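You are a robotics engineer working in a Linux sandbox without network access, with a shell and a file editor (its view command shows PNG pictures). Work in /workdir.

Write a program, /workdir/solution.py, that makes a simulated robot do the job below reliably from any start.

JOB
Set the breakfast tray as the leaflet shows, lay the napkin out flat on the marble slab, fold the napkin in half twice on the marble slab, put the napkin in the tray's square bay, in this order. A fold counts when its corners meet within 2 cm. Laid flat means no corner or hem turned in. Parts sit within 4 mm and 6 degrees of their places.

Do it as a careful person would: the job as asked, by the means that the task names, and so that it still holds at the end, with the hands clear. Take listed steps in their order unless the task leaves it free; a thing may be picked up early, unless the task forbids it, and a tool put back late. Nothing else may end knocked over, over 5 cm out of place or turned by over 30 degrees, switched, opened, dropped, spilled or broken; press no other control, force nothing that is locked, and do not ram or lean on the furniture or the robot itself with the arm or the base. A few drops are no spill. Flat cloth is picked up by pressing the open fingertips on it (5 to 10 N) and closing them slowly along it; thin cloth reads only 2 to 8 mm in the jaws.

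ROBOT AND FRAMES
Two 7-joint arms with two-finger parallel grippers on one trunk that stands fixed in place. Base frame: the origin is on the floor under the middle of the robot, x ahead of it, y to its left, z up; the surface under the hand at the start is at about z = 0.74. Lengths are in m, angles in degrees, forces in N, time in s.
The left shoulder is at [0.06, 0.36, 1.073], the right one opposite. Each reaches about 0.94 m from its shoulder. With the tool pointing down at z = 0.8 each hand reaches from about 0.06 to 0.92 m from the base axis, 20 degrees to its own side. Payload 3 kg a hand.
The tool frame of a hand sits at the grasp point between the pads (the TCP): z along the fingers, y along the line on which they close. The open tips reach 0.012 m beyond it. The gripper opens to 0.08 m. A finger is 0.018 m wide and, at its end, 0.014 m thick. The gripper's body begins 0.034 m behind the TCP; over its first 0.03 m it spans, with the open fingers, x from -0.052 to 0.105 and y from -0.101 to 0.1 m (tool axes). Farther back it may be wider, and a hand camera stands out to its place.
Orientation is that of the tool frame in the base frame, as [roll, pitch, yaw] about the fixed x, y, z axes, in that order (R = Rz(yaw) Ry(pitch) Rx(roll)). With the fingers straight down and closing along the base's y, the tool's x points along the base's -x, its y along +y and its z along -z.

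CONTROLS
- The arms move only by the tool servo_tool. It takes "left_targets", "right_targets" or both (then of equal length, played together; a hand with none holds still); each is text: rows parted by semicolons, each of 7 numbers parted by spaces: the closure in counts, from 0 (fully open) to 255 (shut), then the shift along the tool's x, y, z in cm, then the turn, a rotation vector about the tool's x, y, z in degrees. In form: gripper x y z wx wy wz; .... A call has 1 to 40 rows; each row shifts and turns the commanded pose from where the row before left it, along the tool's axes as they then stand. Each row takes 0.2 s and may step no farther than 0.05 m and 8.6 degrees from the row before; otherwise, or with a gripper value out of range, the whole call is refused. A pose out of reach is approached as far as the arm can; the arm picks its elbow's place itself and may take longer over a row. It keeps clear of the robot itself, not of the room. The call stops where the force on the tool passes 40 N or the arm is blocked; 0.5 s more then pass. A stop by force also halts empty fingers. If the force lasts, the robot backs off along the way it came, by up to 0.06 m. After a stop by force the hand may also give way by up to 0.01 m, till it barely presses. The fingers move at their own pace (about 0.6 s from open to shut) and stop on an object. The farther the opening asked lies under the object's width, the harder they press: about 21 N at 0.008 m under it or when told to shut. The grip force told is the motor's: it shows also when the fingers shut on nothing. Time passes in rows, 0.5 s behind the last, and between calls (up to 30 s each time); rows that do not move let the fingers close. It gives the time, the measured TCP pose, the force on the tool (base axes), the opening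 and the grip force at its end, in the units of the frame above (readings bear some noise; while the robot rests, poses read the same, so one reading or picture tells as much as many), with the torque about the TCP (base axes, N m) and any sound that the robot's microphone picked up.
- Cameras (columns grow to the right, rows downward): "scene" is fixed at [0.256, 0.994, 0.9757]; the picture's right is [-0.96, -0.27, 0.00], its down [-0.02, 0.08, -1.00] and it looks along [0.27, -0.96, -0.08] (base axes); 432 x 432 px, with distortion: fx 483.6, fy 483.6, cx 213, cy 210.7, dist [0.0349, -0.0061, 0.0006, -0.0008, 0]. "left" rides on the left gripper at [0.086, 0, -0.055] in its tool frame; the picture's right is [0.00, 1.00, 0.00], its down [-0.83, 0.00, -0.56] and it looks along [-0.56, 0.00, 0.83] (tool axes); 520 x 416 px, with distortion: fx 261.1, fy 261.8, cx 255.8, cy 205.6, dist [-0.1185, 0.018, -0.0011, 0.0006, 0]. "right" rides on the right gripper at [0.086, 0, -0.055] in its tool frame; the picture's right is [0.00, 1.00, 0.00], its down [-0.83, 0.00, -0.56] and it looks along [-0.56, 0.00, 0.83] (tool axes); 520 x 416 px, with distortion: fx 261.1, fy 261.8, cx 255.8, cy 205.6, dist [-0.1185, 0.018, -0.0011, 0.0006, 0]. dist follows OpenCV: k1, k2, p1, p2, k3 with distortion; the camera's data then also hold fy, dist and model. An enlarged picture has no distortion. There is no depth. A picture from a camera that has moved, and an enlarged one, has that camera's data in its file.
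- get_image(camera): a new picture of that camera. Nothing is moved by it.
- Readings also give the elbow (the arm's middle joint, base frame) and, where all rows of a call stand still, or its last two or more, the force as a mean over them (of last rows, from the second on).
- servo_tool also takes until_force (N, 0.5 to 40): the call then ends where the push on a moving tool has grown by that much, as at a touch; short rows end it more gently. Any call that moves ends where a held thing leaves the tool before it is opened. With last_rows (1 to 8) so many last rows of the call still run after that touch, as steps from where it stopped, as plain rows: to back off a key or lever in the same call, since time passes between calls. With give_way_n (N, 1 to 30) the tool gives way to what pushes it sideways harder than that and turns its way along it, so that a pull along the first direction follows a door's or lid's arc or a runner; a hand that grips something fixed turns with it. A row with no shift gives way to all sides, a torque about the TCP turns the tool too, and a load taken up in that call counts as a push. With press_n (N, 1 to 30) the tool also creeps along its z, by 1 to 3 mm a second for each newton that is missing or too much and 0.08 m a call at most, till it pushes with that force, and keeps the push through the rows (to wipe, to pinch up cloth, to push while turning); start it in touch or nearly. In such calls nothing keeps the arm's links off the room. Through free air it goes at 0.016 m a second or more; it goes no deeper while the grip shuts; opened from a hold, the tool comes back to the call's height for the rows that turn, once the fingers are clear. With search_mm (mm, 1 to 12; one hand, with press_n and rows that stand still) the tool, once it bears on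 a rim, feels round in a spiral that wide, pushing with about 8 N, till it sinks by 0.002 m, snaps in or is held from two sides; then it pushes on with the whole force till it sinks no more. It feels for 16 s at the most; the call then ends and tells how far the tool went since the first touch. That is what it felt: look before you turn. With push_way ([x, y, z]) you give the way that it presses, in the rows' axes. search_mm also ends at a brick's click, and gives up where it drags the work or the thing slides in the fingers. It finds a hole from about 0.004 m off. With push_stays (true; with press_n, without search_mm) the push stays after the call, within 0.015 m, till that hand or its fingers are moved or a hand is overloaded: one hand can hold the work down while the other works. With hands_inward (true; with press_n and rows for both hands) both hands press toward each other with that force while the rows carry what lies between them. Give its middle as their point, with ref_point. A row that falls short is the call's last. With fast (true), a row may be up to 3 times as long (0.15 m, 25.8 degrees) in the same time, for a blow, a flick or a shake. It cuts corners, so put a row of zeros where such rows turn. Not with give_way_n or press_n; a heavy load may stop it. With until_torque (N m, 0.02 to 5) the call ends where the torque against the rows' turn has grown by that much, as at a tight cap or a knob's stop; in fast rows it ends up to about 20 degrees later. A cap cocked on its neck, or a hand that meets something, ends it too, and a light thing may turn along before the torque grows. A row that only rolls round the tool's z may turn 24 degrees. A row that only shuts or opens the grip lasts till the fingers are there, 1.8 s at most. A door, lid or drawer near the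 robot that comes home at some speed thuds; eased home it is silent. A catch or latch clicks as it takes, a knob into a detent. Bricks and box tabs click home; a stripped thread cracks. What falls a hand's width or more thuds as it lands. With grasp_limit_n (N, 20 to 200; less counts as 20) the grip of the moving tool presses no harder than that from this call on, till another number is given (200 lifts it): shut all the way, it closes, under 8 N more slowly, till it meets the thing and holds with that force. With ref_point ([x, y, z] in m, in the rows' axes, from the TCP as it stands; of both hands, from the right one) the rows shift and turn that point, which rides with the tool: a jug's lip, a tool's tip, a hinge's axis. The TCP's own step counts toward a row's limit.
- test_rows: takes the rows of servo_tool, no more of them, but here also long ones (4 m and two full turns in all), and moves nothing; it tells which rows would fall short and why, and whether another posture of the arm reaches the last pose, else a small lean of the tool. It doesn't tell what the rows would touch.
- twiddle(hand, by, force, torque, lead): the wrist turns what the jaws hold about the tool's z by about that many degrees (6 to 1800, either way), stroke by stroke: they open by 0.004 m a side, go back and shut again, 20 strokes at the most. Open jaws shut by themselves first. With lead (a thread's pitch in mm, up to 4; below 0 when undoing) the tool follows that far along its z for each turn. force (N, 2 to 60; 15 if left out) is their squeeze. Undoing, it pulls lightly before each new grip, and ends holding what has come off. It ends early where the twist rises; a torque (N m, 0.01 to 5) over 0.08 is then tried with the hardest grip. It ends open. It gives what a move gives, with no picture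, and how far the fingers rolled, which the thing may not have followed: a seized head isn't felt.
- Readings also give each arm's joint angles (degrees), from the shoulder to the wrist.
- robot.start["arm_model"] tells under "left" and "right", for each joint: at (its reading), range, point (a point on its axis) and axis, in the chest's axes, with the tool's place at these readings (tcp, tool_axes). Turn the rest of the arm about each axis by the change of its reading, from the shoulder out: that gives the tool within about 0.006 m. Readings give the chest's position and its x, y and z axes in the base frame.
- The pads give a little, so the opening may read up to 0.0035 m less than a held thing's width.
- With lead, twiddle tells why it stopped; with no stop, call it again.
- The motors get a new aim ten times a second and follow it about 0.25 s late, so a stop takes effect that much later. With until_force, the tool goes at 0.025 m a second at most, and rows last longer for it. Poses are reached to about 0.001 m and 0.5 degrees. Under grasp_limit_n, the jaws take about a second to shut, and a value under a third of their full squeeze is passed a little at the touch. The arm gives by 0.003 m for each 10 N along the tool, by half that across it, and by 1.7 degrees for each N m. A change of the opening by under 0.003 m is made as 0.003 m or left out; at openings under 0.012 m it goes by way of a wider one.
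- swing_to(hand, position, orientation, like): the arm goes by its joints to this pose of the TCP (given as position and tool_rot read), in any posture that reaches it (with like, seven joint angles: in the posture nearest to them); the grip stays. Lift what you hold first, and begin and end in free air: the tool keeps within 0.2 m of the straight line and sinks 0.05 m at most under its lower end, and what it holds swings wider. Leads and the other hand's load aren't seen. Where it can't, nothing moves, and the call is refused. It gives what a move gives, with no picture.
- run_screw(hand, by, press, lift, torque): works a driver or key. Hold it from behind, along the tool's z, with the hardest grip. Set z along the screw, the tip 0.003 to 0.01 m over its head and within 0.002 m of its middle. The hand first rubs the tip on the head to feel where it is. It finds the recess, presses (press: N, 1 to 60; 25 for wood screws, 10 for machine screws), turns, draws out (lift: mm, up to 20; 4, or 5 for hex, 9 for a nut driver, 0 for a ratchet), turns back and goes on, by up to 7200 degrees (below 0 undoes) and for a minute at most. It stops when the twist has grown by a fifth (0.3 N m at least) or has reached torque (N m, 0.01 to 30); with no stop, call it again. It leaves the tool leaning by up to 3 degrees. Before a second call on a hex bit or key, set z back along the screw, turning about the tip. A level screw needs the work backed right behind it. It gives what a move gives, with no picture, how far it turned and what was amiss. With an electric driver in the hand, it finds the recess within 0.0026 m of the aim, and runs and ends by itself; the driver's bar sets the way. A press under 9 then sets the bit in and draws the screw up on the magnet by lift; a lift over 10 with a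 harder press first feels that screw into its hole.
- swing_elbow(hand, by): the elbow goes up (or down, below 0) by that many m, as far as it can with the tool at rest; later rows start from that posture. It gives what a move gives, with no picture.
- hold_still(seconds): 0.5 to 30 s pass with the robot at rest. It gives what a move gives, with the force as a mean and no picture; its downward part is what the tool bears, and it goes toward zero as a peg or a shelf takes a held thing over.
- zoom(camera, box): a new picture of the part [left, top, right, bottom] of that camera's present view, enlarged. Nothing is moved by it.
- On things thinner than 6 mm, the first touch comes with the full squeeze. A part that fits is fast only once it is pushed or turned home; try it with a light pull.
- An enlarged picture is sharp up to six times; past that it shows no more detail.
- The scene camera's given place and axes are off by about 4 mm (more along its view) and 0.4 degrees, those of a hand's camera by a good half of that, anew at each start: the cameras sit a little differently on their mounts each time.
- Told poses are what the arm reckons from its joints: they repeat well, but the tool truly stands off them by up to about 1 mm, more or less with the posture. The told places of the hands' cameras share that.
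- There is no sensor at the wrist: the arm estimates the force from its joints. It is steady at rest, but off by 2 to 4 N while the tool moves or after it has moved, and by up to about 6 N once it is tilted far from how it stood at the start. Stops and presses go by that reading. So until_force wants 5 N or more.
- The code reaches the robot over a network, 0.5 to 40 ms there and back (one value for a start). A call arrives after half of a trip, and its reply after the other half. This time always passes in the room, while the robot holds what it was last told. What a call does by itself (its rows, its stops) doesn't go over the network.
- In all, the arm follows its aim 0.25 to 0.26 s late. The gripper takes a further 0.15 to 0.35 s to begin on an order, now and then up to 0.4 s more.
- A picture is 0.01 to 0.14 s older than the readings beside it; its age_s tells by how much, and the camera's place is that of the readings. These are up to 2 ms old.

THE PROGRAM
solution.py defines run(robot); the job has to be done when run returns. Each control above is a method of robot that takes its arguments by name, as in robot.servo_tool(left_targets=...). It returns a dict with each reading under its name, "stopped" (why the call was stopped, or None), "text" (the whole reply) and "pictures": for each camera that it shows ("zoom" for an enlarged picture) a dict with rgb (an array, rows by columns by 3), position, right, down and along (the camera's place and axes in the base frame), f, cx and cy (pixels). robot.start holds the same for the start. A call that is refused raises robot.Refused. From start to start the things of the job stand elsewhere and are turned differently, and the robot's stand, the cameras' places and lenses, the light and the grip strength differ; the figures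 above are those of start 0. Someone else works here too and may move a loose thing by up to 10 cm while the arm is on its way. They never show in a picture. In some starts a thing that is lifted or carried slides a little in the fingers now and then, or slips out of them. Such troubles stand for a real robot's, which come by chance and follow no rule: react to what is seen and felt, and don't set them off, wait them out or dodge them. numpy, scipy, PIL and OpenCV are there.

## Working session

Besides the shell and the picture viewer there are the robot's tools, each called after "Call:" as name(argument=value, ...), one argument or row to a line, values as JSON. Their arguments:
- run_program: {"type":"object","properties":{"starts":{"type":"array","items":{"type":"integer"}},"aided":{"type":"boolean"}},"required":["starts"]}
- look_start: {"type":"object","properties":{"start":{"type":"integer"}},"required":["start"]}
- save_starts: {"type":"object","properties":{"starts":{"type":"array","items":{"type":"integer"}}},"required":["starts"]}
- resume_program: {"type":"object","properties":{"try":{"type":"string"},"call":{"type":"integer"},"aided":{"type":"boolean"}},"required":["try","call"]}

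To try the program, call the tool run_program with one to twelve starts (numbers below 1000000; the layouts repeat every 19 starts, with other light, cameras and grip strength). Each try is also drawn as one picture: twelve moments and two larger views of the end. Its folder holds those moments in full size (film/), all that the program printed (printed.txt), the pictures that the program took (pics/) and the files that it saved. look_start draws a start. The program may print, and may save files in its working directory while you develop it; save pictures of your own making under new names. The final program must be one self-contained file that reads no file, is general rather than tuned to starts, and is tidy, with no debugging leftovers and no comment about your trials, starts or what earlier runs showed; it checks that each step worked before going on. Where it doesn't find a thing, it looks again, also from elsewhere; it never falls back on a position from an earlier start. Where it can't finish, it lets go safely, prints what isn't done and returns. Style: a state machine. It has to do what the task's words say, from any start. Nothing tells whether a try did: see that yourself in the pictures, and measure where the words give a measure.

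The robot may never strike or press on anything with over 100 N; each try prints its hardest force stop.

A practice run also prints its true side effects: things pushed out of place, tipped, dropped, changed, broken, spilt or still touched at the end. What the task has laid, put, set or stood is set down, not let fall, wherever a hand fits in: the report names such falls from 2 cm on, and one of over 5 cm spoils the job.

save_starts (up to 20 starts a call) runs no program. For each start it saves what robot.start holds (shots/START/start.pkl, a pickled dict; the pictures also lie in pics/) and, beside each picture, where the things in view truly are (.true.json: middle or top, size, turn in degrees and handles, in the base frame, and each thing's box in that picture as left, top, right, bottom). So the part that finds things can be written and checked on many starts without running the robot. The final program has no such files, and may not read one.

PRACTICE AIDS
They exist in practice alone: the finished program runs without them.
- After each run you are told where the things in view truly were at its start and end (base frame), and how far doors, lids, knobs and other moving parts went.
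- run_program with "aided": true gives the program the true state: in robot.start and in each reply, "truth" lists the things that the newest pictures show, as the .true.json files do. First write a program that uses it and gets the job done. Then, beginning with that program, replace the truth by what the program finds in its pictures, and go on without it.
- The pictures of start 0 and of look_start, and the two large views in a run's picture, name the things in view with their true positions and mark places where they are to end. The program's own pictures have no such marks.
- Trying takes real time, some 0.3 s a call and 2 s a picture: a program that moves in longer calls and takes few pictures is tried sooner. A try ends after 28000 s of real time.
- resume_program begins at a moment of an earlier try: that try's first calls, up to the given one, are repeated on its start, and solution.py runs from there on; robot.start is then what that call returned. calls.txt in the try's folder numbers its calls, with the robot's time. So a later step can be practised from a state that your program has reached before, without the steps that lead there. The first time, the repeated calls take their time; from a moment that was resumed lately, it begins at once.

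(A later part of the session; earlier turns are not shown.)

```bash
cd /workdir; cat src/60_cloth.py; sed -n 1,330p src/70_napkin.py
```

```text
# ---------------------------------------------------------------- finding the napkin

NAPKIN = 0.32
CHECK, BAND, FIRST_BAND = 0.0333, 0.0148, 0.002
CLOTH = TABLE + 0.002
DEEP_SHADE = 1.25
KINDS = ((0, 0), (1, 0), (1, 1), (0, 1))

Corner = collections.namedtuple("Corner", "frame kind score")
Sheet = collections.namedtuple("Sheet", "frame size fill points rim", defaults=(1, None, None))
End = collections.namedtuple("End", "frame width points dyes")


def gingham(points, kind, blur=0.003):
    """How deeply the napkin is dyed at points given from one of its corners; the kind tells which corner it is."""
    along = np.where(kind, NAPKIN - points, points)
    band = np.clip((BAND / 2 - np.abs(wrap(along - FIRST_BAND, CHECK))) / blur + 0.5, 0, 1)
    inside = np.clip((NAPKIN / 2 - np.abs(along - NAPKIN / 2)) / blur + 0.5, 0, 1)
    return np.float32(band.mean(-1) * inside.prod(-1))


def dye_at(view, points, z=CLOTH):
    """What a view shows at these points: 0 for cream or no cloth, 0.5 for pink, 1 for red; and which are in sight."""
    tones, seen = view.tones_at(lift(points, z))
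    return np.float32(np.interp(redness(tones), (0.05, 0.13, 0.35, 0.65), (0, 0.5, 0.5, 1))), seen


def corner_weight(points):
    """How much each point about a corner counts: the cloth by its tip, and more so the bare ground beside it."""
    beyond, within = norm(np.minimum(points, 0)), norm(np.maximum(points, 0))
    ground = (beyond > 0.003) & (beyond < 0.019) & (within < 0.05)
    return np.float32(np.where(ground, 4.0, (beyond <= 0.003) & (within < 0.062)))


def fit_patch(view, points, dyes, weights, frame, shift, turn, z=CLOTH):
    """The frame near the given one at which the view shows these dyes best, and how well, up to 1."""
    step, swivel = min(0.003, shift / 2), np.degrees(1.3 / norm(points).max())
    frames = frames_around(frame, (shift, shift, turn), (step, step, swivel * step))
    while True:
        forward, left = (unit(frames[:, None, 2] + angle) for angle in (0, 90))
        shown, seen = dye_at(view, frames[:, None, :2] + points[:, :1] * forward + points[:, 1:] * left, z)
        misfit = np.where(seen, (np.minimum(shown, dyes.max()) - dyes) ** 2, 0.04)
        scores = 1 - misfit @ weights / weights.sum() / 0.07
        frame = frames[scores.argmax()]
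        if step < 0.0006:
            return frame, scores.max()
        step /= 2.5
        steps = np.array([step, step, swivel * step])
        frames = frames_around(frame, 2 * steps, steps)


def fit_corner(view, corner, shift=0.004, turn=8):
    """The corner where the view shows it. One of no kind is just a square end of cloth, of any number of layers."""
    points = make_grid((-0.018, -0.018), (0.068, 0.068), 0.003).reshape(-1, 2)
    points = points[corner_weight(points) > 0]
    weights = corner_weight(points)
    if corner.kind:
        dyes = gingham(points, corner.kind)
    else:
        dyes = np.float32(0.5 * np.clip(points / 0.003 + 0.5, 0, 1).prod(-1))
        weights = np.where(weights > 1, weights, 0.5)
    frame, score = fit_patch(view, points, dyes, weights, corner.frame, shift, turn)
    return Corner(frame, corner.kind, score)


def tip_cut(view, corner):
    """How much of a corner's hems does not show, as where its tip is tucked under."""
    points = make_grid((0.001, 0.001), (0.05, 0.05), 0.001).reshape(-1, 2)
    points, cuts = points[points.sum(-1) < 0.05], np.arange(0, 0.045, 0.001)
    shown = np.minimum(dye_at(view, to_world(corner.frame, points))[0], 0.5)
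    dyes = np.minimum(gingham(points, corner.kind), 0.5) * np.clip((points.sum(-1) - cuts[:, None]) / 0.004 + 0.5, 0, 1)
    return cuts[np.argmin(((shown - dyes) ** 2).sum(-1) + 20 * cuts)] - 0.004 * all(corner.kind)


def fit_checks(view, corner, low, high, shift, turn, z):
    """The corner as told by the checks on that part of its own layer, which holds also where its tip is bent or other layers show."""
    points = make_grid(low, high, 0.004).reshape(-1, 2)
    frame, score = fit_patch(view, points, gingham(points, corner.kind, 0.004), np.ones(len(points)), corner.frame, shift, turn, z)
    return Corner(frame, corner.kind, score)


def layer_shift(view, corner):
    """How far the top layer's corner lies within the outline of a folded napkin, told by the place of its checks.

    Endless where the checks do not run on evenly from there, as where a flap lies on them.
    """
    outline = fit_corner(view, corner._replace(kind=None), 0.012, 6).frame
    tip, face = (make_grid((0.004, 0.004), (side, side), side / 25).reshape(-1, 2) for side in (0.075, 0.135))
    guess = np.append(to_world(outline, (0.0105, 0.0105)), outline[2])
    frame, _ = fit_patch(view, tip, gingham(tip, corner.kind), np.ones(len(tip)), guess, 0.0155, 8, CLOTH + 0.004)
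    _, evenness = fit_patch(view, face, gingham(face, corner.kind, 0.005), np.ones(len(face)), frame, 0.004, 4, CLOTH + 0.004)
    print("  even", round(evenness, 2))  #dev
    return to_frame(outline, frame[:2]).max() if evenness > 0.45 else np.inf


def sheet_corner(sheet, far, hand):
    """The corner of a sheet's rectangle at its far or near end, on that hand's side."""
    signs = np.array([1 if far else -1, SIDE[hand]])
    return Corner(np.append(to_world(sheet.frame, signs * sheet.size / 2), sheet.frame[2] + bearing(-signs) - 45), None, 0)


def find_sheet(view, grid, heading):
    """The ground that the napkin covers, with the rectangle round it, turned nearest to that heading; or None."""
    step = norm(grid[1, 0] - grid[0, 0])
    shown, seen = dye_at(view, grid)
    dyed, light = (shown > 0.25) & seen, view.tones_at(lift(grid, CLOTH))[0][..., 2]
    if dyed.any():
        dyed &= light > np.median(light[dyed]) - DEEP_SHADE
    dyed = cv2.morphologyEx(np.uint8(dyed), cv2.MORPH_OPEN, np.ones((3, 3)))
    reach = round(0.02 / step)
    disc = cv2.getStructuringElement(cv2.MORPH_ELLIPSE, (2 * reach + 1,) * 2)
    labels, count = ndimage.label(cv2.morphologyEx(np.pad(dyed, reach + 1), cv2.MORPH_CLOSE, disc))
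    if not count:
        return None
    covered = ndimage.binary_fill_holes(labels == 1 + np.bincount(labels.ravel())[1:].argmax())
    covered = covered[reach + 1:-reach - 1, reach + 1:-reach - 1]
    points = grid[covered]
    if len(points) * step ** 2 < 0.004:
        return None
    rim = max(cv2.findContours(np.uint8(covered), cv2.RETR_EXTERNAL, cv2.CHAIN_APPROX_NONE)[0], key=len)[::6, 0]
    middle, _, angle = cv2.minAreaRect(np.float32(points))
    frame = np.array([*middle, heading + wrap(angle - heading, 90)])
    size = np.ptp(to_frame(frame, points), axis=0)
    return Sheet(frame, size, len(points) * step ** 2 / np.prod(size + step / 2), points, grid[rim[:, 1], rim[:, 0]])


def end_between(view, left, right, z):
    """The end of the napkin between two places, with the checks behind it, by which it is known again."""
    frame, width = np.append((left + right) / 2, bearing(left - right) - 90), norm(left - right)
    points = make_grid((0.035, -width / 2 - 0.012), (0.115, width / 2 + 0.012), 0.005).reshape(-1, 2)
    return End(frame, width, points, dye_at(view, to_world(frame, points), z)[0])


def follow_end(view, end, z):
    """That end where the view shows it, near where it should be; or None."""
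    frame, score = fit_patch(view, end.points, end.dyes, np.ones(len(end.points)), end.frame, 0.012, 5, z)
    print("  follow", (frame - end.frame) * [1000, 1000, 1], round(score, 2))  #dev
    return end._replace(frame=frame) if score > 0.7 else None


def find_corners(view, low, high):
    """The corners of the napkin that lie open on bare ground within these bounds, the plainest first."""
    grid, around = make_grid(low - 0.072, high + 0.072, 0.002), make_grid((-0.072, -0.072), (0.072, 0.072), 0.002)
    shown, seen = dye_at(view, grid)
    plan = np.float32(np.where(seen, shown, 0.2))
    choices = [(heading, kind) for heading in np.arange(0, 360, 7.5) for kind in KINDS]
    misfits = []
    for heading, kind in choices:
        points = to_frame(np.array([0, 0, heading]), around)
        weights = corner_weight(points)
        misfits.append(cv2.matchTemplate(plan, gingham(points, kind, 0.005), cv2.TM_SQDIFF,
                                         mask=np.sqrt(weights / weights.sum())))
    least, choice = np.min(misfits, 0), np.argmin(misfits, 0)
    corners = []
    for i, j in np.argwhere((least == ndimage.minimum_filter(least, 21)) & (least < 0.04)):
        heading, kind = choices[choice[i, j]]
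        corners.append(fit_corner(view, Corner(np.append(grid[i + 36, j + 36], heading), kind, 0)))
    return sorted(corners, key=lambda corner: -corner.score)


def find_grips(view, sheet):
    """The places to take the napkin by: its open corners, and places on its rim, scored by how like a corner they are."""
    corners = find_corners(view, sheet.points.min(0) - 0.02, sheet.points.max(0) + 0.02)
    grips = [corner for corner in corners if corner.score > 0.9]
    around = [sheet.points[norm(sheet.points - place) < 0.045] for place in sheet.rim]
    usual = np.percentile([len(points) for points in around], 70)
    for place, points in zip(sheet.rim, around):
        likeness = max([0.5] + [c.score - norm(c.frame[:2] - place) for c in corners if norm(c.frame[:2] - place) < 0.03])
        if all(norm(grip.frame[:2] - place) > 0.04 for grip in grips if grip.kind):
            inward = bearing(points.mean(0) - place)
            grips.append(Corner(np.append(place - 0.005 * unit(inward), inward - 45), None,
                                likeness - 0.75 * max(len(points) / usual - 0.6, 0)))
    return sorted(grips, key=lambda grip: -grip.score)
# ---------------------------------------------------------------- handling the napkin

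TOUCH = TABLE + TIP
HOVER = TABLE + 0.09
JAWS = 0.04
PINCH_WAYS = ((0.01, 0.01, 45), (0.012, 0.007, 0), (0.007, 0.012, 90))
TABLE_EDGE = -0.225
OVERHANG = 0.017
SCOOP_LEANS, CARRY_LEAN = (-30, -25, -20), -10
NEAR_HANGS = ((-0.28, 12), (-0.26, 12), (-0.24, 0))
READY_X, READY_Z = 0.39, 0.13
WELL_OUT, FULLY_OUT = 0.8, 0.875
TWO_LAYERS = 0.00205
FOLDED_SIZE = NAPKIN * np.array([[1, 1], [1, 0.5], [0.5, 0.5]])


def pinch_pose(frame, way, yaw, pitch=0.0, lean=(0.0, 0.0)):
    """The pose, near that yaw, that closes on a corner. The way gives the place from its tip and the inward line."""
    return pose(to_world(frame, way[:2]), TOUCH, yaw + wrap(frame[2] + way[2] + 90 - yaw, 180), pitch, lean)


def adjacent(a, b):
    return sum(a.kind) % 2 != sum(b.kind) % 2


def hanging_yaw(hand, pair):
    """The yaw at which to take that hand's corner for the jaws to come square to the hem as it hangs between the hands."""
    frame = pair[hand].frame
    x, y = to_frame(frame, pair[OTHER[hand]].frame[:2])
    hem, turn = (frame[2], 45) if x > y else (frame[2] + 90, -45)
    return -90 * SIDE[hand] - turn - wrap(-90 * SIDE[hand] - hem)


def side_by_side(frame, z, half, lean=0.0):
    """The poses of both hands on either side of a frame, closing along it and leaning ahead.

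    Close hands lean apart. A hand far out leans inward, so that its wrist stays bent.
    """
    poses = {}
    for hand, s in SIDE.items():
        place = to_world(frame, (0, s * half))
        outward = 6 if 0 < half < 0.1 else -120 * max(s * place[1] - 0.13, 0)
        poses[hand] = pose(place, TABLE + z, frame[2] - 90 * s, 0, lean * unit(frame[2]) + outward * unit(frame[2] + 90 * s))
    return poses


def ahead(frame, distance):
    return np.append(to_world(frame, (distance, 0)), frame[2])


def paths(*stages):
    return {hand: [stage[hand] for stage in stages] for hand in stages[0]}


class NapkinHandler:
    """Spreads, folds and stows the napkin.

    A pinch off the flat leaves a crease, so it is used only to open the heap. For all else an end is slid out
    over the table's edge, where a finger gets under it.
    """

    # The stages of a fold: how far the hands are short of the far end, how high, and how they lean.
    FOLD_OVER = ((0.14, 0.135, CARRY_LEAN), (0.085, 0.085, CARRY_LEAN))
    FOLD_DOWN = ((0.043, 0.05, 10), (0.015, 0.025, 20))
    FOLD_AGAIN = ((0.1, 0.08, CARRY_LEAN), (0.085, 0.125, CARRY_LEAN))

    def __init__(self, cell):
        self.cell, self.arms, self.room = cell, cell.arms, cell.room
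        self.view = self.sheet = self.end = None
        self.heading = self.expected_y = 0.0
        self.folds = None
        self.kinds = {}
        self.missed = []
        self.regripping = False

    @property
    def line(self):
        """How far left of the slab's middle the napkin is worked on, so that both arms are at ease."""
        return np.clip(-self.room.slab[1], 0.015, 0.045)

    @property
    def top(self):
        return CLOTH + 0.003 * (self.folds or 0)

    @property
    def brink(self):
        """Where an end has to lie for the fingers to get under it. Of two loose layers, the lower one may be shorter."""
        return TABLE_EDGE - OVERHANG - (0.006 if self.regripping else 0.002) * (self.folds == 1)

    def place(self, x, y):
        """A frame on the slab that faces away from the robot."""
        return np.append(self.room.on_slab(x, y), self.room.slab[2])

    # looking

    def overview(self, hand, x=0.0, y=0.0):
        """An enlarged picture of the slab, or of a place beside it, from above."""
        room = self.room
        self.arms.set_opening(hand, OPEN)
        for attempt, (distance, slant) in enumerate(((0.47, 24), (0.47, 24), (0.47, 31), (0.44, 38))):
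            if attempt == 1:
                self.cell.park(hand)
            if self.cell.travel(hand, viewpoint(room.on_slab(x + 0.09, y), distance, 0, slant)):
                if self.arms.twist(hand) > 45:
                    self.arms.swing(hand, self.arms.aim[hand])
                return self.arms.zoom(hand, lift(to_world(room.slab, rectangle((x - 0.03, y), (0.44, 0.54))), TABLE))
        raise Trouble("there is no view of the slab")

    def ground(self):
        """The part of the table on which the napkin may lie."""
        return to_world(self.room.slab, make_grid((TABLE_EDGE + 0.003, -0.5), (self.leaflet_foot() + 0.03, 0.34), 0.0015))

    def survey(self):
        """Finds the napkin as it lies now, following it where it runs out of the picture."""
        room, y, elsewhere = self.room, self.expected_y, [0.0, -0.27, 0.25]
        for _ in range(6):
            hand = "left" if y > 0.05 and room.on_slab(0, y)[1] > 0.1 else "right"
            self.cell.park(OTHER[hand])
            self.view = self.overview(hand, y=y)
            self.sheet = find_sheet(self.view, self.ground(), self.heading)
            note(self.view, (), "survey")  #dev
            print("  sheet", self.sheet and (to_frame(room.slab, self.sheet.frame), self.sheet.size, round(self.sheet.fill, 3)))  #dev
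            if self.sheet:
                across = to_frame(room.slab, self.sheet.points)[:, 1]
                if np.abs(across - y).max() < 0.26:
                    self.heading = self.sheet.frame[2]
                    return
                y = (across.min() + across.max()) / 2
            else:
                elsewhere = [other for other in elsewhere if other != y]
                if not elsewhere:
                    break
                y = elsewhere[0]
        raise Trouble("the napkin is nowhere to be seen")

    def leaflet_foot(self):
        """How far ahead of the slab's middle the leaflet begins."""
        room = self.room
        return min(to_frame(room.slab, to_world(room.leaflet, [[0, -0.17], [0, 0.17]]))[:, 0])

    def spread_end(self):
        """How far ahead of the slab's middle the hem is drawn by which the napkin is laid flat."""
        return min(0.12, self.leaflet_foot() - 0.035)

    def far_limit(self):
        """How far ahead of the slab's middle the leaning hands can lay an end down."""
        return min(0.045, self.leaflet_foot() - 0.122)

    def open_corner(self, far, hand):
        """That corner of the napkin's rectangle, told by its checks, and scored also by how much of its tip shows."""
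        guess = sheet_corner(self.sheet, far, hand)
        corner = max((fit_corner(self.view, guess._replace(kind=kind), 0.014, 8) for kind in KINDS), key=lambda c: c.score)
        return corner._replace(score=min(corner.score, 1 - tip_cut(self.view, corner) / 0.093))

    def on_slab(self):
        return np.all(np.abs(to_frame(self.room.slab, self.sheet.points)) < SLAB / 2 + 0.008)

    def reaches_edge(self):
        return to_frame(self.room.slab, self.sheet.points)[:, 0].min() < TABLE_EDGE + 0.006

    def has_size(self, folds):
        """Whether the napkin is a smooth rectangle, as large as that many folds leave it."""
        excess = self.sheet.size - FOLDED_SIZE[folds]
        return self.sheet.fill > 0.86 and np.all((excess > -0.016) & (excess < 0.026))

    def is_narrow(self):
        """Whether the napkin lies open but for a strip along one of its sides."""
        length, width = self.sheet.size
        return self.sheet.fill > 0.86 and length > NAPKIN - 0.004 and 0.25 < width < NAPKIN - 0.003

    def lies_flat(self, least):
        """Whether the napkin shows its whole square, with all four corners turned out. Notes which is which."""
        if not self.has_size(0):
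            return False
        corners = {(far, hand): self.open_corner(far, hand) for far in (False, True) for hand in HANDS}
        print("  flat", *["%d%d %.2f %s" % (*c.kind, c.score, c.frame) for c in corners.values()])  #dev
        self.kinds = {hand: corners[False, hand].kind for hand in HANDS}
        return min(corner.score for corner in corners.values()) > least

    def top_corners(self):
        """About where the last fold has laid the corners of the top layer, by the hand that is nearer to each."""
        if self.folds == 1:
            sheet = Sheet(self.sheet.frame + [0, 0, 90], self.sheet.size[::-1])
            return {hand: sheet_corner(sheet, True, hand)._replace(kind=kind[::-1]) for hand, kind in self.kinds.items()}
        along_hem, along_side = self.kinds["left"]
        return {"left": sheet_corner(self.sheet, True, "left")._replace(kind=(along_hem, 1 - along_side))}

    def corners_meet(self, slack=0.0):
        """Whether the corners that the last fold laid on top have come to lie on those below."""
        tops = self.top_corners().values()
        print("  tips", [round(fit_corner(self.view, top, 0.014, 8).score, 2) for top in tops])  #dev
        if self.folds == 1 and min(fit_corner(self.view, top, 0.014, 8).score for top in tops) < 0.7:
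            return False
        shift = max(layer_shift(self.view, top) for top in tops)
        print("  meet", np.round(shift * 1000), np.round(self.sheet.size * 1000))  #dev
        excess = self.sheet.size - 1.025 * FOLDED_SIZE[self.folds]
        return max(shift - 0.005 * (self.folds - 1), *excess) < 0.0135 + slack

    def find_hem(self):
        """Notes a hem that lies straight and faces the robot, with both corners out. False where there is none."""
        if self.sheet.size.min() < 0.19:
            return False
        corners = find_corners(self.view, self.sheet.points.min(0) - 0.02, self.sheet.points.max(0) + 0.02)
        for left, right in itertools.permutations([corner for corner in corners if corner.score > 0.85], 2):
            across = (left.frame - right.frame)[:2]
            askew = wrap(bearing(across) - 90 - np.array([left.frame[2] + 90, right.frame[2], self.room.slab[2]]))
            if adjacent(left, right) and abs(norm(across) - NAPKIN) < 0.012 and np.all(np.abs(askew) < (10, 10, 35)):
                self.end = end_between(self.view, left.frame[:2], right.frame[:2], self.top)
                return True
        return False

    def note_near_end(self):
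        """Notes the end of the flat or folded napkin that is to be lifted next."""
        if self.folds == 0:
            corners = [self.open_corner(False, hand) for hand in HANDS]
        else:
            corners = [fit_corner(self.view, sheet_corner(self.sheet, False, hand), 0.009, 5) for hand in HANDS]
        note(self.view, corners, "end")  #dev
        places = to_frame(self.sheet.frame, [corner.frame[:2] for corner in corners])
        if self.folds == 1:
            places[:, 0] = 0.002 - NAPKIN / 2
        self.end = end_between(self.view, *to_world(self.sheet.frame, places), self.top)

    def follows_end(self):
        self.end = self.end and follow_end(self.view, self.end, self.top)
        return self.end is not None

    def end_places(self, *insets):
        """Where the noted end lies in the slab's frame, that far in from its left and its right side."""
        return {hand: to_frame(self.room.slab, to_world(self.end.frame, (0, SIDE[hand] * (self.end.width / 2 - inset))))
                for hand, inset in zip(HANDS, insets or (0, 0))}

    def excess_overhang(self):
        """How much farther than the fingers need the two corners of the noted end stick out over the table's edge."""
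        print("  end", *self.end_places().values())  #dev
        return np.array([self.brink - place[0] for place in self.end_places().values()])

    def overhangs(self, slack):
        return np.all(np.abs(self.excess_overhang() - 0.001) < 0.0048 + slack)

    def near_bay(self):
        return norm(to_frame(self.room.tray, self.sheet.frame[:2]) - BAY) < 0.08

    def in_bay(self):
        reach = np.abs(to_frame(self.room.tray, self.sheet.points) - BAY).max(-1)
        print("  bay", to_frame(self.room.tray, self.sheet.frame[:2]) - BAY, np.percentile(reach, [99, 99.8, 100]))  #dev
        return np.percentile(reach, 99.8) < BAY_SIDE / 2

    # the fingers

    def stances(self, hand, corner, yaw):
        """The ways, pitches and poses in which the hand has room to pinch there, with both fingers on the table."""
        for way, turn, pitch in itertools.product(PINCH_WAYS, (0, -180, 180), (0, -15, 15)):
            p = pinch_pose(corner.frame, way, yaw + turn, pitch)
            nearest = to_frame(self.room.slab, p[:2])[0] - JAWS / 2 * abs(unit(p[3])[1])
            if (nearest > TABLE_EDGE + 0.003 and wrist_allows(hand, p) and arm_strain(hand, p) < 1
                    and self.room.clearance(shifted(p, dz=0.01), hand_points(JAWS)) > 0.005):
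                yield way, pitch, p

    def hover(self, hand, corner, yaw):
        """Takes the hand over the cloth in the first way that has room. Gives that way and the hand's pitch."""
        self.arms.set_opening(hand, JAWS)
        for way, pitch, p in self.stances(hand, corner, yaw):
            if self.cell.travel(hand, at_height(p, HOVER)) and self.arms.reaches({hand: [p]}):
                return way, pitch
        raise Trouble(f"the {hand} hand cannot get at the napkin")

    def touch(self, hand, p):
        """Lowers the fingertips until they bear on the cloth."""
        if self.arms.move(hand, shifted(p, dz=0.03), settle=2):
            raise Trouble("something is in the way of the fingers")
        self.arms.move(hand, shifted(p, dz=-0.008), step=0.004, until_force=5)

    def pinch(self, hand, p):
        """Presses the open fingertips on the cloth, closes them along it and lifts it a little."""
        arms = self.arms
        self.touch(hand, p)
        arms.grip([hand], JAWS, JAWS, 0.014, 0, 0, 0, press_n=7)
        arms.aim[hand] = arms.measured(hand)
        print("  PINCH", hand, p, arms.aim[hand][2], arms.opening(hand))  #dev
        arms.move(hand, shifted(p, dz=0.025), step=0.01, settle=1)
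        print("    width", arms.opening(hand))  #dev
        return self.holds(hand)

    def holds(self, hand):
        return self.arms.closure[hand] == counts(0) and self.arms.opening(hand) > 0.0001

    def half_span(self):
        return norm((self.arms.aim["left"] - self.arms.aim["right"])[:2]) / 2

    def rise(self, hand):
        """Opens the fingers and takes them off the cloth."""
        arms = self.arms
        arms.set_opening(hand, JAWS)
        arms.move(hand, arms.aim[hand], at_height(arms.aim[hand], max(arms.aim[hand][2], HOVER)), settle=2)

    def release(self, hand):
        self.arms.grip([hand], JAWS, JAWS)
        self.rise(hand)
        with self.cell.keeping_off(OTHER[hand]):
            self.cell.park(hand)

    def carry(self, waypoints, **options):
        stopped = self.arms.move_both(waypoints, **options)
        print("  carry", *[(self.arms.measured(h)[:4], self.arms.opening(h)) for h in waypoints], stopped or "")  #dev
        if stopped or not all(self.holds(hand) for hand in waypoints):
            raise Trouble(f"the napkin was not carried ({stopped or 'it slipped'})")

    def let_go(self, strokes, opening=0.03):
        """Opens the fingers and strokes the cloth that they held flat, each hand by its own shift."""
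        arms = self.arms
        for hand in strokes:
            arms.set_opening(hand, opening)
        arms.move_both({hand: [arms.aim[hand]] for hand in strokes}, settle=3)
        ends = {hand: shifted(arms.aim[hand], *stroke) for hand, stroke in strokes.items()}
        arms.move_both({hand: [end] for hand, end in ends.items()}, step=0.008)
        arms.move_both({hand: [at_height(end, HOVER)] for hand, end in ends.items()}, step=0.02)

    def slide(self, start, goal, floor=TABLE, yaw=0.0):
        """Presses the open fingers on the napkin at one frame and slides it to the other.

        The cloth lags a little behind the fingers, so they go that much farther, and never by a short way.
        """
        arms, hand = self.arms, "right"
        turn = 1.04 * (goal[2] - start[2])
        direct = norm((goal - start)[:2]) > 0.025 or self.folds != 2 or floor > TABLE
        via = start[:2] if direct else goal[:2] + 0.025 * unit(self.room.slab[2])
        beyond = goal[:2] + 0.003 * unit(bearing(goal[:2] - via))
        first = pose(start, floor + TIP, yaw - turn / 2)
        arms.set_opening(hand, 0.07)
```

```bash
cd /workdir; sed -n 330,740p src/70_napkin.py
```

```text
        arms.set_opening(hand, 0.07)
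        if not self.cell.travel(hand, at_height(first, HOVER)):
            raise Trouble("the hand cannot get over the napkin")
        self.touch(hand, first)
        z = arms.aim[hand][2]
        stopped = arms.move(hand, pose(via, z, first[3]), pose(beyond, z, yaw + turn / 2), step=0.008, turn=4, press_n=4, settle=1)
        arms.aim[hand] = arms.measured(hand)
        print("  slide", stopped, arms.aim[hand])  #dev
        arms.move(hand, at_height(arms.aim[hand], HOVER), step=0.02)
        self.heading += goal[2] - start[2]

    def slide_to_middle(self):
        """Slides the napkin onto the slab, as near to its middle as the leaflet allows.

        The fingers take it by the part that goes ahead, for cloth that is pushed buckles.
        """
        sheet = self.sheet
        goal = self.place(min(self.leaflet_foot() - 0.006, 0.14) - sheet.size[0] / 2, self.line)
        lead = unit(bearing(to_frame(sheet.frame, goal[:2]))) * np.maximum(sheet.size / 2 - 0.06, 0)
        self.slide(*(np.append(to_world(frame, lead), frame[2]) for frame in (sheet.frame, goal)))

    def turn_side_near(self):
        """Turns a napkin that has a side hem turned in, so that the other side faces the robot."""
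        sheet = self.sheet
        side = max(HANDS, key=lambda hand: sum(self.open_corner(far, hand).score for far in (False, True)))
        half_turn = np.array([0, 0, 45 * SIDE[side]])
        self.drag(sheet.frame - half_turn, self.place(TABLE_EDGE + 0.03 + sheet.size[1] / 2, self.line) + half_turn, 0.13)
        self.heading = self.room.slab[2]

    def drag(self, start, goal, half):
        """Presses the fingers of both hands on the napkin, on either side of one frame, and draws it to the other."""
        arms, turn = self.arms, goal[2] - start[2]
        way = paths(*(side_by_side(frame, TIP + 0.003 * (self.folds or 0), half)
                      for frame in np.linspace(start, goal, 2 + int(abs(turn) / 15))))
        for hand in ("right", "left"):
            first, *rest = way[hand]
            arms.set_opening(hand, 0.02)
            with self.cell.keeping_off(OTHER[hand]):
                if not self.cell.travel(hand, at_height(first, HOVER)):
                    raise Trouble(f"the {hand} hand cannot get over the napkin")
            self.touch(hand, first)
            lag = 0.0015 * unit(bearing(rest[-1] - first))
            way[hand] = [at_height(shifted(p, *lag), arms.aim[hand][2]) for p in rest]
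        stopped = arms.move_both(way, step=0.008, turn=4, press_n=4, settle=1)
        arms.aim = {hand: arms.measured(hand) for hand in HANDS}
        print("  drag", stopped, *[(arms.aim[h] - way[h][-1])[:3] * 1000 for h in HANDS], arms.force("left"), arms.force("right"))  #dev
        arms.move_both({hand: [at_height(arms.aim[hand], HOVER)] for hand in HANDS}, step=0.02)
        self.heading += turn

    def offer(self):
        """Slides the napkin till the noted end sticks out over the table's edge: by its middle where it has to be turned.

        An end that droops cannot be pushed back. So a turn stops short, and what is too far out is first pulled well in.
        """
        too_far = self.excess_overhang().max() > 0.005
        end, self.end = self.end, None
        goal, half = self.place(self.brink, self.line), max(end.width / 2 - 0.035, 0.065)
        if self.folds == 2 or abs(wrap(goal[2] - end.frame[2])) > 40:
            goal = ahead(goal, 0.007 * (self.folds != 2))
            self.slide(*(ahead(frame, FOLDED_SIZE[self.folds][0] / 2) for frame in (end.frame, goal)))
        else:
            goal, behind = (ahead(goal, 0.025), 0.2) if too_far else (goal, 0.055)
            self.drag(ahead(end.frame, behind), ahead(goal, behind), half)
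        self.end = end._replace(frame=goal)

    def under_end(self, hands, lean, out, z, opening=OPEN):
        """The poses at the noted end that have the lower fingertips that far out from the table's edge and that far over it."""
        places = self.end_places(*((0.022, 0.012) if self.folds == 1 else (0.016 if len(hands) == 2 else self.end.width / 2,) * 2))
        leaning = side_by_side(self.place(0, self.line), 0, (places["left"] - places["right"])[1] / 2, lean)
        poses = {}
        for hand in hands:
            _, across, along = axes(leaning[hand]).T
            tip = lift(self.room.on_slab(TABLE_EDGE - out, places[hand][1]), TABLE + z)
            poses[hand] = np.append(tip + SIDE[hand] * opening / 2 * across - TIP * along, leaning[hand][3:])
        return poses

    def scoop(self, hands):
        """Gets a finger of each hand under the overhanging end, lifts that on it and shuts the jaws on it."""
        arms, folds = self.arms, self.folds or 0
        depth, height = 0.028 - 0.003 * folds, 0.007 + 0.005 * folds
        way = ((0.042, 0.02), (0.019, -depth), (0.007, -depth), (0.007, -0.004), (0.002, height))
        for hand in hands:
            ready = self.place(max(-0.17, READY_X - self.room.slab[0]), self.line)
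            arms.swing(hand, side_by_side(ready, READY_Z, 0.16, SCOOP_LEANS[0])[hand], -120)
            arms.set_opening(hand, OPEN)
        for lean in SCOOP_LEANS:
            stages = [self.under_end(hands, lean, *place) for place in way]
            if arms.reaches(paths(stages[0], self.under_end(hands, lean, 0.024, -depth - 0.005))):
                break
        stopped = arms.move_both(paths(stages[0]), step=0.03) or arms.move_both(paths(*stages[1:]), step=0.006, settle=1)
        print("  joints", lean, *[arms.reading[hand + "_joint angles"] for hand in hands], stopped)  #dev
        snap(arms.robot, "under")  #dev
        if stopped or arms.move_fingers(self.under_end(hands, lean, *way[-1], 0), 0, 18):
            raise Trouble("the fingers did not get under the napkin")
        intool(self, "shut")  #dev
        [fingers(self, hand, "shut") for hand in hands]  #dev
        bunched = folds < 2 and max(arms.opening(hand) for hand in hands) > 0.007
        self.regripping = not self.regripping and (bunched or (folds == 1 and arms.opening("left") < TWO_LAYERS))
        if self.regripping or not all(self.holds(hand) for hand in hands):
            arms.move_fingers(stages[-1], OPEN, 10)
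            arms.move_both(paths(*stages[::-1]), step=0.01)
            raise Trouble("the napkin's end was not well caught")

    def lift_end(self, x, z):
        """Lifts the noted end by both sides to that place and draws it taut.

        Gives the line between the hands, how far left of the end's middle that is, and half of their span.
        """
        arms, end = self.arms, self.end
        self.scoop(("right", "left"))
        self.end, self.folds = None, None
        middle, half = (arms.aim["left"] + arms.aim["right"])[:2] / 2, self.half_span()
        line, aside = to_frame(self.room.slab, middle)[1], to_frame(end.frame, middle)[1]
        self.carry(paths(side_by_side(self.place(-0.215, line), 0.08, half, CARRY_LEAN),
                         side_by_side(self.place(x, line), z, half, CARRY_LEAN)), step=0.02, settle=2)
        arms.move_both(paths(side_by_side(self.place(x, line), z, half + 0.02, CARRY_LEAN)), step=0.0015, until_force=5)
        print("  taut", half, self.half_span(), end.width, aside, arms.force("left"), arms.force("right"))  #dev
        intool(self, "taut")  #dev
        return line, aside, self.half_span() - 0.0015

    # laying it flat

    def take(self, hand, grip, yaw):
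        """Takes the napkin by a corner, where a close look shows that, or by a place on its rim, each time deeper in."""
        place = grip.frame[:2]
        self.missed.append(place)
        print("  take", hand, grip)  #dev
        way, pitch = self.hover(hand, grip, yaw)
        for depth in (0.0, 0.008, 0.016):
            if grip.kind:
                view = self.arms.look(hand)
                grip, depth = fit_corner(view, grip, 0.024, 12), 0.0
                note(view, [grip])  #dev
                if grip.score < 0.55:
                    break
            if self.pinch(hand, pinch_pose(grip.frame, np.add(way, (depth, depth, 0)), self.arms.aim[hand][3], pitch)):
                self.missed.pop()
                return
            self.rise(hand)
        self.missed.append(place)
        raise Trouble("the napkin was not caught")

    def best_pair(self, grips):
        """The grips for both hands that are most like the two ends of one hem, or None."""
        middle, options = self.sheet.points.mean(0), []
        for left, right in itertools.permutations(grips, 2):
            across = (left.frame - right.frame)[:2]
            if 0.2 < norm(across) < 0.335 and (not (left.kind and right.kind) or adjacent(left, right)):
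                aside = abs((middle - left.frame[:2]) @ unit(bearing(across) + 90))
                through_middle = max(norm(across) - 0.25, 0) * max(0.05 - aside, 0)
                worth = left.score + right.score + across[1] - 5 * max(0.03 - across[1], 0) - 300 * through_middle
                options.append((worth, {"left": left, "right": right}))
        for worth, pair in sorted(options, key=lambda option: -option[0])[:200]:
            if all(any(self.stances(hand, grip, hanging_yaw(hand, pair))) for hand, grip in pair.items()):
                print("  pair", round(worth, 2))  #dev
                return pair
        return None

    def draw_out(self, hand):
        """Lifts the napkin by what the hand holds of it, and lays it out toward the hand's own side."""
        arms, s = self.arms, SIDE[hand]
        places = ((-0.15, -0.1, 0.42), (-0.1, -0.02, 0.26), (0.0, 0.11, 0.08), (0.03, 0.15, 0.05), (0.03, 0.15, 0.02))
        path = [pose(self.room.on_slab(x, 0.02 + s * y), TABLE + z, -45 * s) for x, y, z in places]
        self.carry({hand: [at_height(arms.aim[hand], max(arms.aim[hand][2], TABLE + 0.2)), *path]}, step=0.03, settle=2)
        self.let_go({hand: (0.01, 0.02 * s)})
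        self.missed.clear()

    def shake_out(self, grips):
        """Takes the napkin by the best grip alone and draws it out. Where no grip has room, as in the bay, it takes the middle."""
        for grip in grips:
            hand = "left" if grip.frame[1] > self.room.slab[1] - 0.03 else "right"
            if any(self.stances(hand, grip, -90 * SIDE[hand])):
                self.cell.park(OTHER[hand])
                self.take(hand, grip, -90 * SIDE[hand])
                return self.draw_out(hand)
        middle = pose(self.sheet.points.mean(0), TIP + (TRAY_FLOOR if self.near_bay() else TABLE), 0)
        self.cell.park("left")
        self.arms.set_opening("right", JAWS)
        if not (self.cell.travel("right", at_height(middle, HOVER)) and self.pinch("right", middle)):
            raise Trouble("the napkin was not caught")
        self.draw_out("right")

    def spread(self, one_handed):
        """Takes the napkin by the two likeliest corners of a hem, stretches it between them and lays it down."""
        grips = [grip for grip in find_grips(self.view, self.sheet)
                 if sum(norm(grip.frame[:2] - place) < 0.03 for place in self.missed) < 2]
        self.folds, self.heading, self.expected_y = None, self.room.slab[2], 0.0
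        pair = None if one_handed else self.best_pair(grips)
        note(self.view, pair.values() if pair else grips[:1], "pair")  #dev
        if not pair:
            return self.shake_out(grips)
        first, second = sorted(HANDS, key=lambda hand: pair[hand].score)
        self.cell.park(second)
        self.take(first, pair[first], hanging_yaw(first, pair))
        with self.cell.keeping_off(first):
            self.take(second, pair[second], hanging_yaw(second, pair))
        half = self.stretch()
        if 0.12 < half < 0.195:
            return self.lay_down(half)
        self.release(first)
        self.draw_out(second)

    def abreast(self, x, z, half, yaw=-90, lean=0):
        """The poses of both hands, side by side over the slab; the yaw is the left one's."""
        line = 0.02 + max(half - 0.145, 0)
        return {hand: pose(self.room.on_slab(x, line + SIDE[hand] * half), TABLE + z, SIDE[hand] * yaw, 0, (lean, 0))
                for hand in HANDS}

    def stretch(self):
        """Hangs the napkin between the hands and draws it taut. Gives half of the span."""
        arms = self.arms
        half = min(self.half_span(), 0.12)
        raised = {hand: at_height(arms.aim[hand], TABLE + 0.14) for hand in HANDS}
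        self.carry(paths(raised, self.abreast(-0.1, 0.36, half)), step=0.03, settle=2)
        for hand in HANDS:
            arms.raise_elbow(hand)
        arms.move_both(paths(self.abreast(-0.1, 0.36, 0.2)), step=0.006, until_force=5)
        half = norm((arms.measured("left") - arms.measured("right"))[:2]) / 2
        print("  half", half, arms.force("left"), arms.force("right"))  #dev
        snap(arms.robot, "taut")  #dev
        if not all(self.holds(hand) for hand in HANDS):
            raise Trouble("the napkin slipped")
        return half

    def lay_down(self, half):
        """Lets the hanging napkin down beyond the table's edge, and draws it over that and along the slab."""
        half, end = half - 0.005, self.spread_end()
        for back, lean in NEAR_HANGS:
            way = paths(self.abreast(back, 0.36, half, lean=lean), self.abreast(back, 0.2, half, lean=lean),
                        self.abreast(-0.2, 0.15, half), self.abreast(-0.05, 0.06, half, -45), self.abreast(end - 0.04, 0.035, half, 0))
            if self.arms.reaches(way):
                break
        print("  back", back)  #dev
        self.carry(way, step=0.025)
        self.carry(paths(self.abreast(end, 0.017, half, 0)), step=0.01, settle=1)
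        self.let_go({hand: (0, 0.04 * SIDE[hand]) for hand in HANDS})
        self.missed.clear()

    def smooth(self, hand, corner, head_on=False, opening=0.055, yaw=0):
        """Pins the cloth beside a corner with one finger, and strokes the tip out flat with the other.

        The stroke runs along a hem, or meets a tip that is turned in head on, where there is room for that.
        """
        arms, hem = self.arms, 0 if abs(wrap(corner.frame[2] - yaw, 180)) > 45 else 90
        ways = [(0.006, 0.006, 45), (0, 0.024, 0) if hem == 0 else (0.024, 0, 90)] if head_on else []
        ways.append((0, 0.011, 0) if hem == 0 else (0.011, 0, 90))
        for way, pitch in itertools.product(ways, (0, -8, -16)):
            inward = unit(corner.frame[2] + way[2])
            end = shifted(pinch_pose(corner.frame, way, yaw, pitch, 1.4 * inward), *(opening / 2 * inward))
            start = shifted(end, *((opening / 2 - 0.0045) * inward))
            if self.room.clearance(shifted(end, dz=0.007), hand_points(opening)):
                arms.set_opening(hand, 0.013)
                if self.cell.travel(hand, at_height(start, HOVER)):
                    self.touch(hand, start)
                    arms.move_fingers({hand: at_height(end, arms.aim[hand][2])}, opening, round(opening / 0.006), press_n=4)
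                    print("  smooth", way, pitch, arms.aim[hand], arms.opening(hand), arms.force(hand))  #dev
                    arms.move(hand, at_height(arms.aim[hand], HOVER), step=0.02)
                    return
        print("  NOROOM")  #dev

    def smooth_corners(self, rounds):
        """Smooths the corners that do not lie well, and at first also the far ones, which have been held.

        Those that may be turned in get long strokes, from round to round head on and along the hem by turns.
        """
        for hand, far in itertools.product(("right", "left"), (True, False)):
            corner = self.open_corner(far, hand)
            if corner.score < FULLY_OUT or (far and not rounds):
                turned_in = corner.score < WELL_OUT and (rounds or not far)
                self.cell.park(OTHER[hand])
                self.smooth(hand, corner, turned_in and rounds % 2 == far, 0.078 if turned_in else 0.055)

    def smooth_fold(self):
        """Strokes down the tips of the top layer, which the fingers leave bent up."""
        for hand, guess in self.top_corners().items():
            corner = fit_checks(self.view, guess, (0.012, 0.012), (0.11, 0.11), 0.016, 6, self.top)
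            self.cell.park(OTHER[hand])
            self.smooth(hand, corner, yaw=-90 * SIDE[hand])

    def turn_over(self):
        """Hangs the napkin from the noted hem, and draws it over the table's edge onto the slab with the other face up.

        What was tucked under is combed out by that, or comes to lie on top, where it can be stroked out.
        """
        line, _, half = self.lift_end(-0.17, 0.2)
        far = self.far_limit() - 0.015

        def stages(*places):
            return paths(*(side_by_side(self.place(x, line), z, half, lean) for x, z, lean in places))

        self.carry(stages((-0.13, 0.36, 0)), step=0.025)
        for back, lean in NEAR_HANGS:
            way = stages((back, 0.36, lean), (back, 0.2, lean), (-0.2, 0.15, 0), (far - 0.06, 0.06, 10))
            if self.arms.reaches(way):
                break
        print("  back", back)  #dev
        self.carry(way, step=0.025)
        self.carry(stages((far, 0.025, 20)), step=0.015, settle=1)
        self.heading = self.room.slab[2]
        self.slip_off(self.heading)
        snap(self.arms.robot, "over")  #dev
        self.drag(self.place(far - 0.08, line), self.place(self.spread_end() - 0.08, self.line), 0.125)

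    def slip_off(self, heading):
        """Lets go of an end that has been laid down: the fingers open as they go on along that heading, then rise."""
        arms = self.arms
        arms.move_fingers({hand: shifted(arms.aim[hand], *(0.025 * unit(heading))) for hand in HANDS}, 0.026, 8)
        arms.move_both({hand: [at_height(arms.aim[hand], HOVER)] for hand in HANDS}, step=0.02)

    # folding

    def fold(self):
        """Takes the near end by both sides and lays it on the far end, which it finds on the way.

        Where the lower layer has been drawn along, the end is lifted and laid once more.
        """
        folds, width, far = self.folds, self.end.width, self.far_limit()
        deeper = {hand: (1, 0.3)[folds] * (TABLE_EDGE - OVERHANG - place[0]) for hand, place in self.end_places().items()}
        line, aside, half = self.lift_end(far - 0.224, 0.16)

        def carry_over(corners, stages):
            left, right = (corner.frame[:2] for corner in corners.values())
            end = np.append((left + right) / 2, bearing(left - right) - 90)
            end[:2] = to_world(end, ((-0.0065, -0.001)[folds], aside + (norm(left - right) - width) / 2 * folds))
            for stage, (back, z, lean) in enumerate(stages):
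                goals = {hand: side_by_side(ahead(end, -back - deeper[hand]), z + 0.003 * folds, half, lean)[hand] for hand in HANDS}
                self.carry(paths(goals), step=0.015, settle=2 * (stage == len(stages) - 1))
            return end[2]

        below = Sheet(self.place(far - 0.08, line - aside), np.array([0.16, width]))
        corners = {hand: sheet_corner(below, True, hand) for hand in HANDS}
        carry_over(corners, self.FOLD_OVER)
        snap(self.arms.robot, "k1")  #dev
        corners = self.far_corners(corners, 0.0, 0.03, layered=folds == 1)
        heading = carry_over(corners, self.FOLD_DOWN)
        for _ in range(2):
            intool(self, "end")  #dev
            seen = self.far_corners(corners, 0.012, 0.024)
            drawn = {hand: (seen[hand].frame - corners[hand].frame)[:2] @ unit(heading) for hand in HANDS}
            print("  drawn", [round(d * 1000) for d in drawn.values()])  #dev
            if sum(drawn.values()) < 0.026 or min(corner.score for corner in seen.values()) < 0.62:
                break
            corners = {hand: c._replace(frame=c.frame + lift(drawn[hand] * unit(heading), 0)) for hand, c in corners.items()}
            heading = carry_over(corners, self.FOLD_AGAIN + self.FOLD_DOWN)
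        self.slip_off(heading)
        self.heading, self.folds = heading - 90 * (folds == 0), folds + 1

    def far_corners(self, corners, farther, doubt, layered=False):
        """The corners of the lower layer, where the hands see them beside the layer that they hold.

        Where that is layered itself, its loose tips at the left blur the outline, and the checks tell their place.
        """
        views = {hand: self.arms.look(hand) for hand in HANDS}
        seen = {hand: fit_corner(views[hand], corner._replace(frame=corner.frame + [farther, 0, 0]), doubt, 330 * doubt)
                for hand, corner in corners.items()}
        [note(views[h], [seen[h]], "end" if farther else "k1") for h in HANDS]  #dev
        if min(corner.score for corner in seen.values()) < 0.62 and not farther:
            raise Trouble("the far corners of the napkin do not show")
        if layered:
            along_hem, along_side = self.kinds["left"]
            guess = Corner(np.append(seen["left"].frame[:2], self.room.slab[2] + 180), (1 - along_hem, along_side), 0)
            tips = fit_checks(views["left"], guess, (0.012, 0.012), (0.085, 0.11), 0.014, 6, CLOTH + 0.002)
            print("  checks", (tips.frame - seen["left"].frame)[:2] * 1000, tips.score)  #dev
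            if tips.score > 0.28:
                seen["left"] = seen["left"]._replace(frame=np.append(to_world(tips.frame, (-0.003, -0.002)), tips.frame[2]))
        return seen

    # putting it away

    def stow(self):
        """Takes the napkin by its last fold, turns that toward the tray and draws it over the rim into the bay."""
        arms, room, hand = self.arms, self.room, "right"
        line = to_frame(room.slab, self.end.frame[:2])[1]
        self.scoop([hand])
        self.end = None
        turning = []
        for share in np.linspace(0, 1, 7)[1:]:
            heading = room.slab[2] + 90 * share
            place = room.on_slab(-0.155 + 0.03 * share, line) - (0.078 + 0.015 * share) * unit(heading)
            turning.append(pose(place, TABLE + 0.02 + 0.012 * share, heading + 90, 0, SCOOP_LEANS[0] * max(1 - 2 * share, 0) * unit(room.slab[2])))
        self.carry({hand: turning}, step=0.01, turn=4, settle=1)
        report(arms.robot, "stow")  #dev
        drawing = [pose(to_world(room.tray, BAY + (x, y)), TABLE + z, room.tray[2] + 180)
                   for x, y, z in ((0.01, 0.2, 0.05), (0.003, 0.14, 0.075), (0, 0.04, 0.075), (0, -0.01, 0.055), (0, -0.05, 0.042))]
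        for part in (drawing[:2], drawing[2:3], drawing[3:]):
            self.carry({hand: part}, step=0.015, settle=1)
            report(arms.robot, "stow")  #dev
        arms.move_fingers({hand: shifted(arms.aim[hand], dy=-0.005)}, 0.026, 5)
        arms.move(hand, at_height(arms.aim[hand], HOVER), step=0.02)
        self.heading, self.expected_y = room.tray[2] + 90, -0.29

    def centre_in_bay(self):
        tray = self.room.tray
        self.slide(self.sheet.frame, np.append(to_world(tray, BAY), tray[2] + 90), TRAY_FLOOR)

    def free_hands(self):
        """Lets down on the slab what the hands still hold up of the napkin, and takes them off it."""
        arms = self.arms
        high = [hand for hand in HANDS if self.holds(hand) and arms.aim[hand][2] > TABLE + 0.09]
        if high:
            self.folds = self.end = None
            for hand in set(HANDS) - set(high):
                self.release(hand)
            shift = self.room.on_slab(-0.03, self.line) - np.mean([arms.aim[hand][:2] for hand in high], 0)
            over = {hand: shifted(arms.aim[hand], *shift) for hand in high}
            for goals in (over, {hand: at_height(p, TABLE + 0.06) for hand, p in over.items()}):
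                arms.move_both(paths(goals), step=0.025)
        arms.grip(HANDS, JAWS, JAWS)
        for hand in sorted(HANDS, key=lambda hand: -arms.aim[hand][2]):
            self.release(hand)
```

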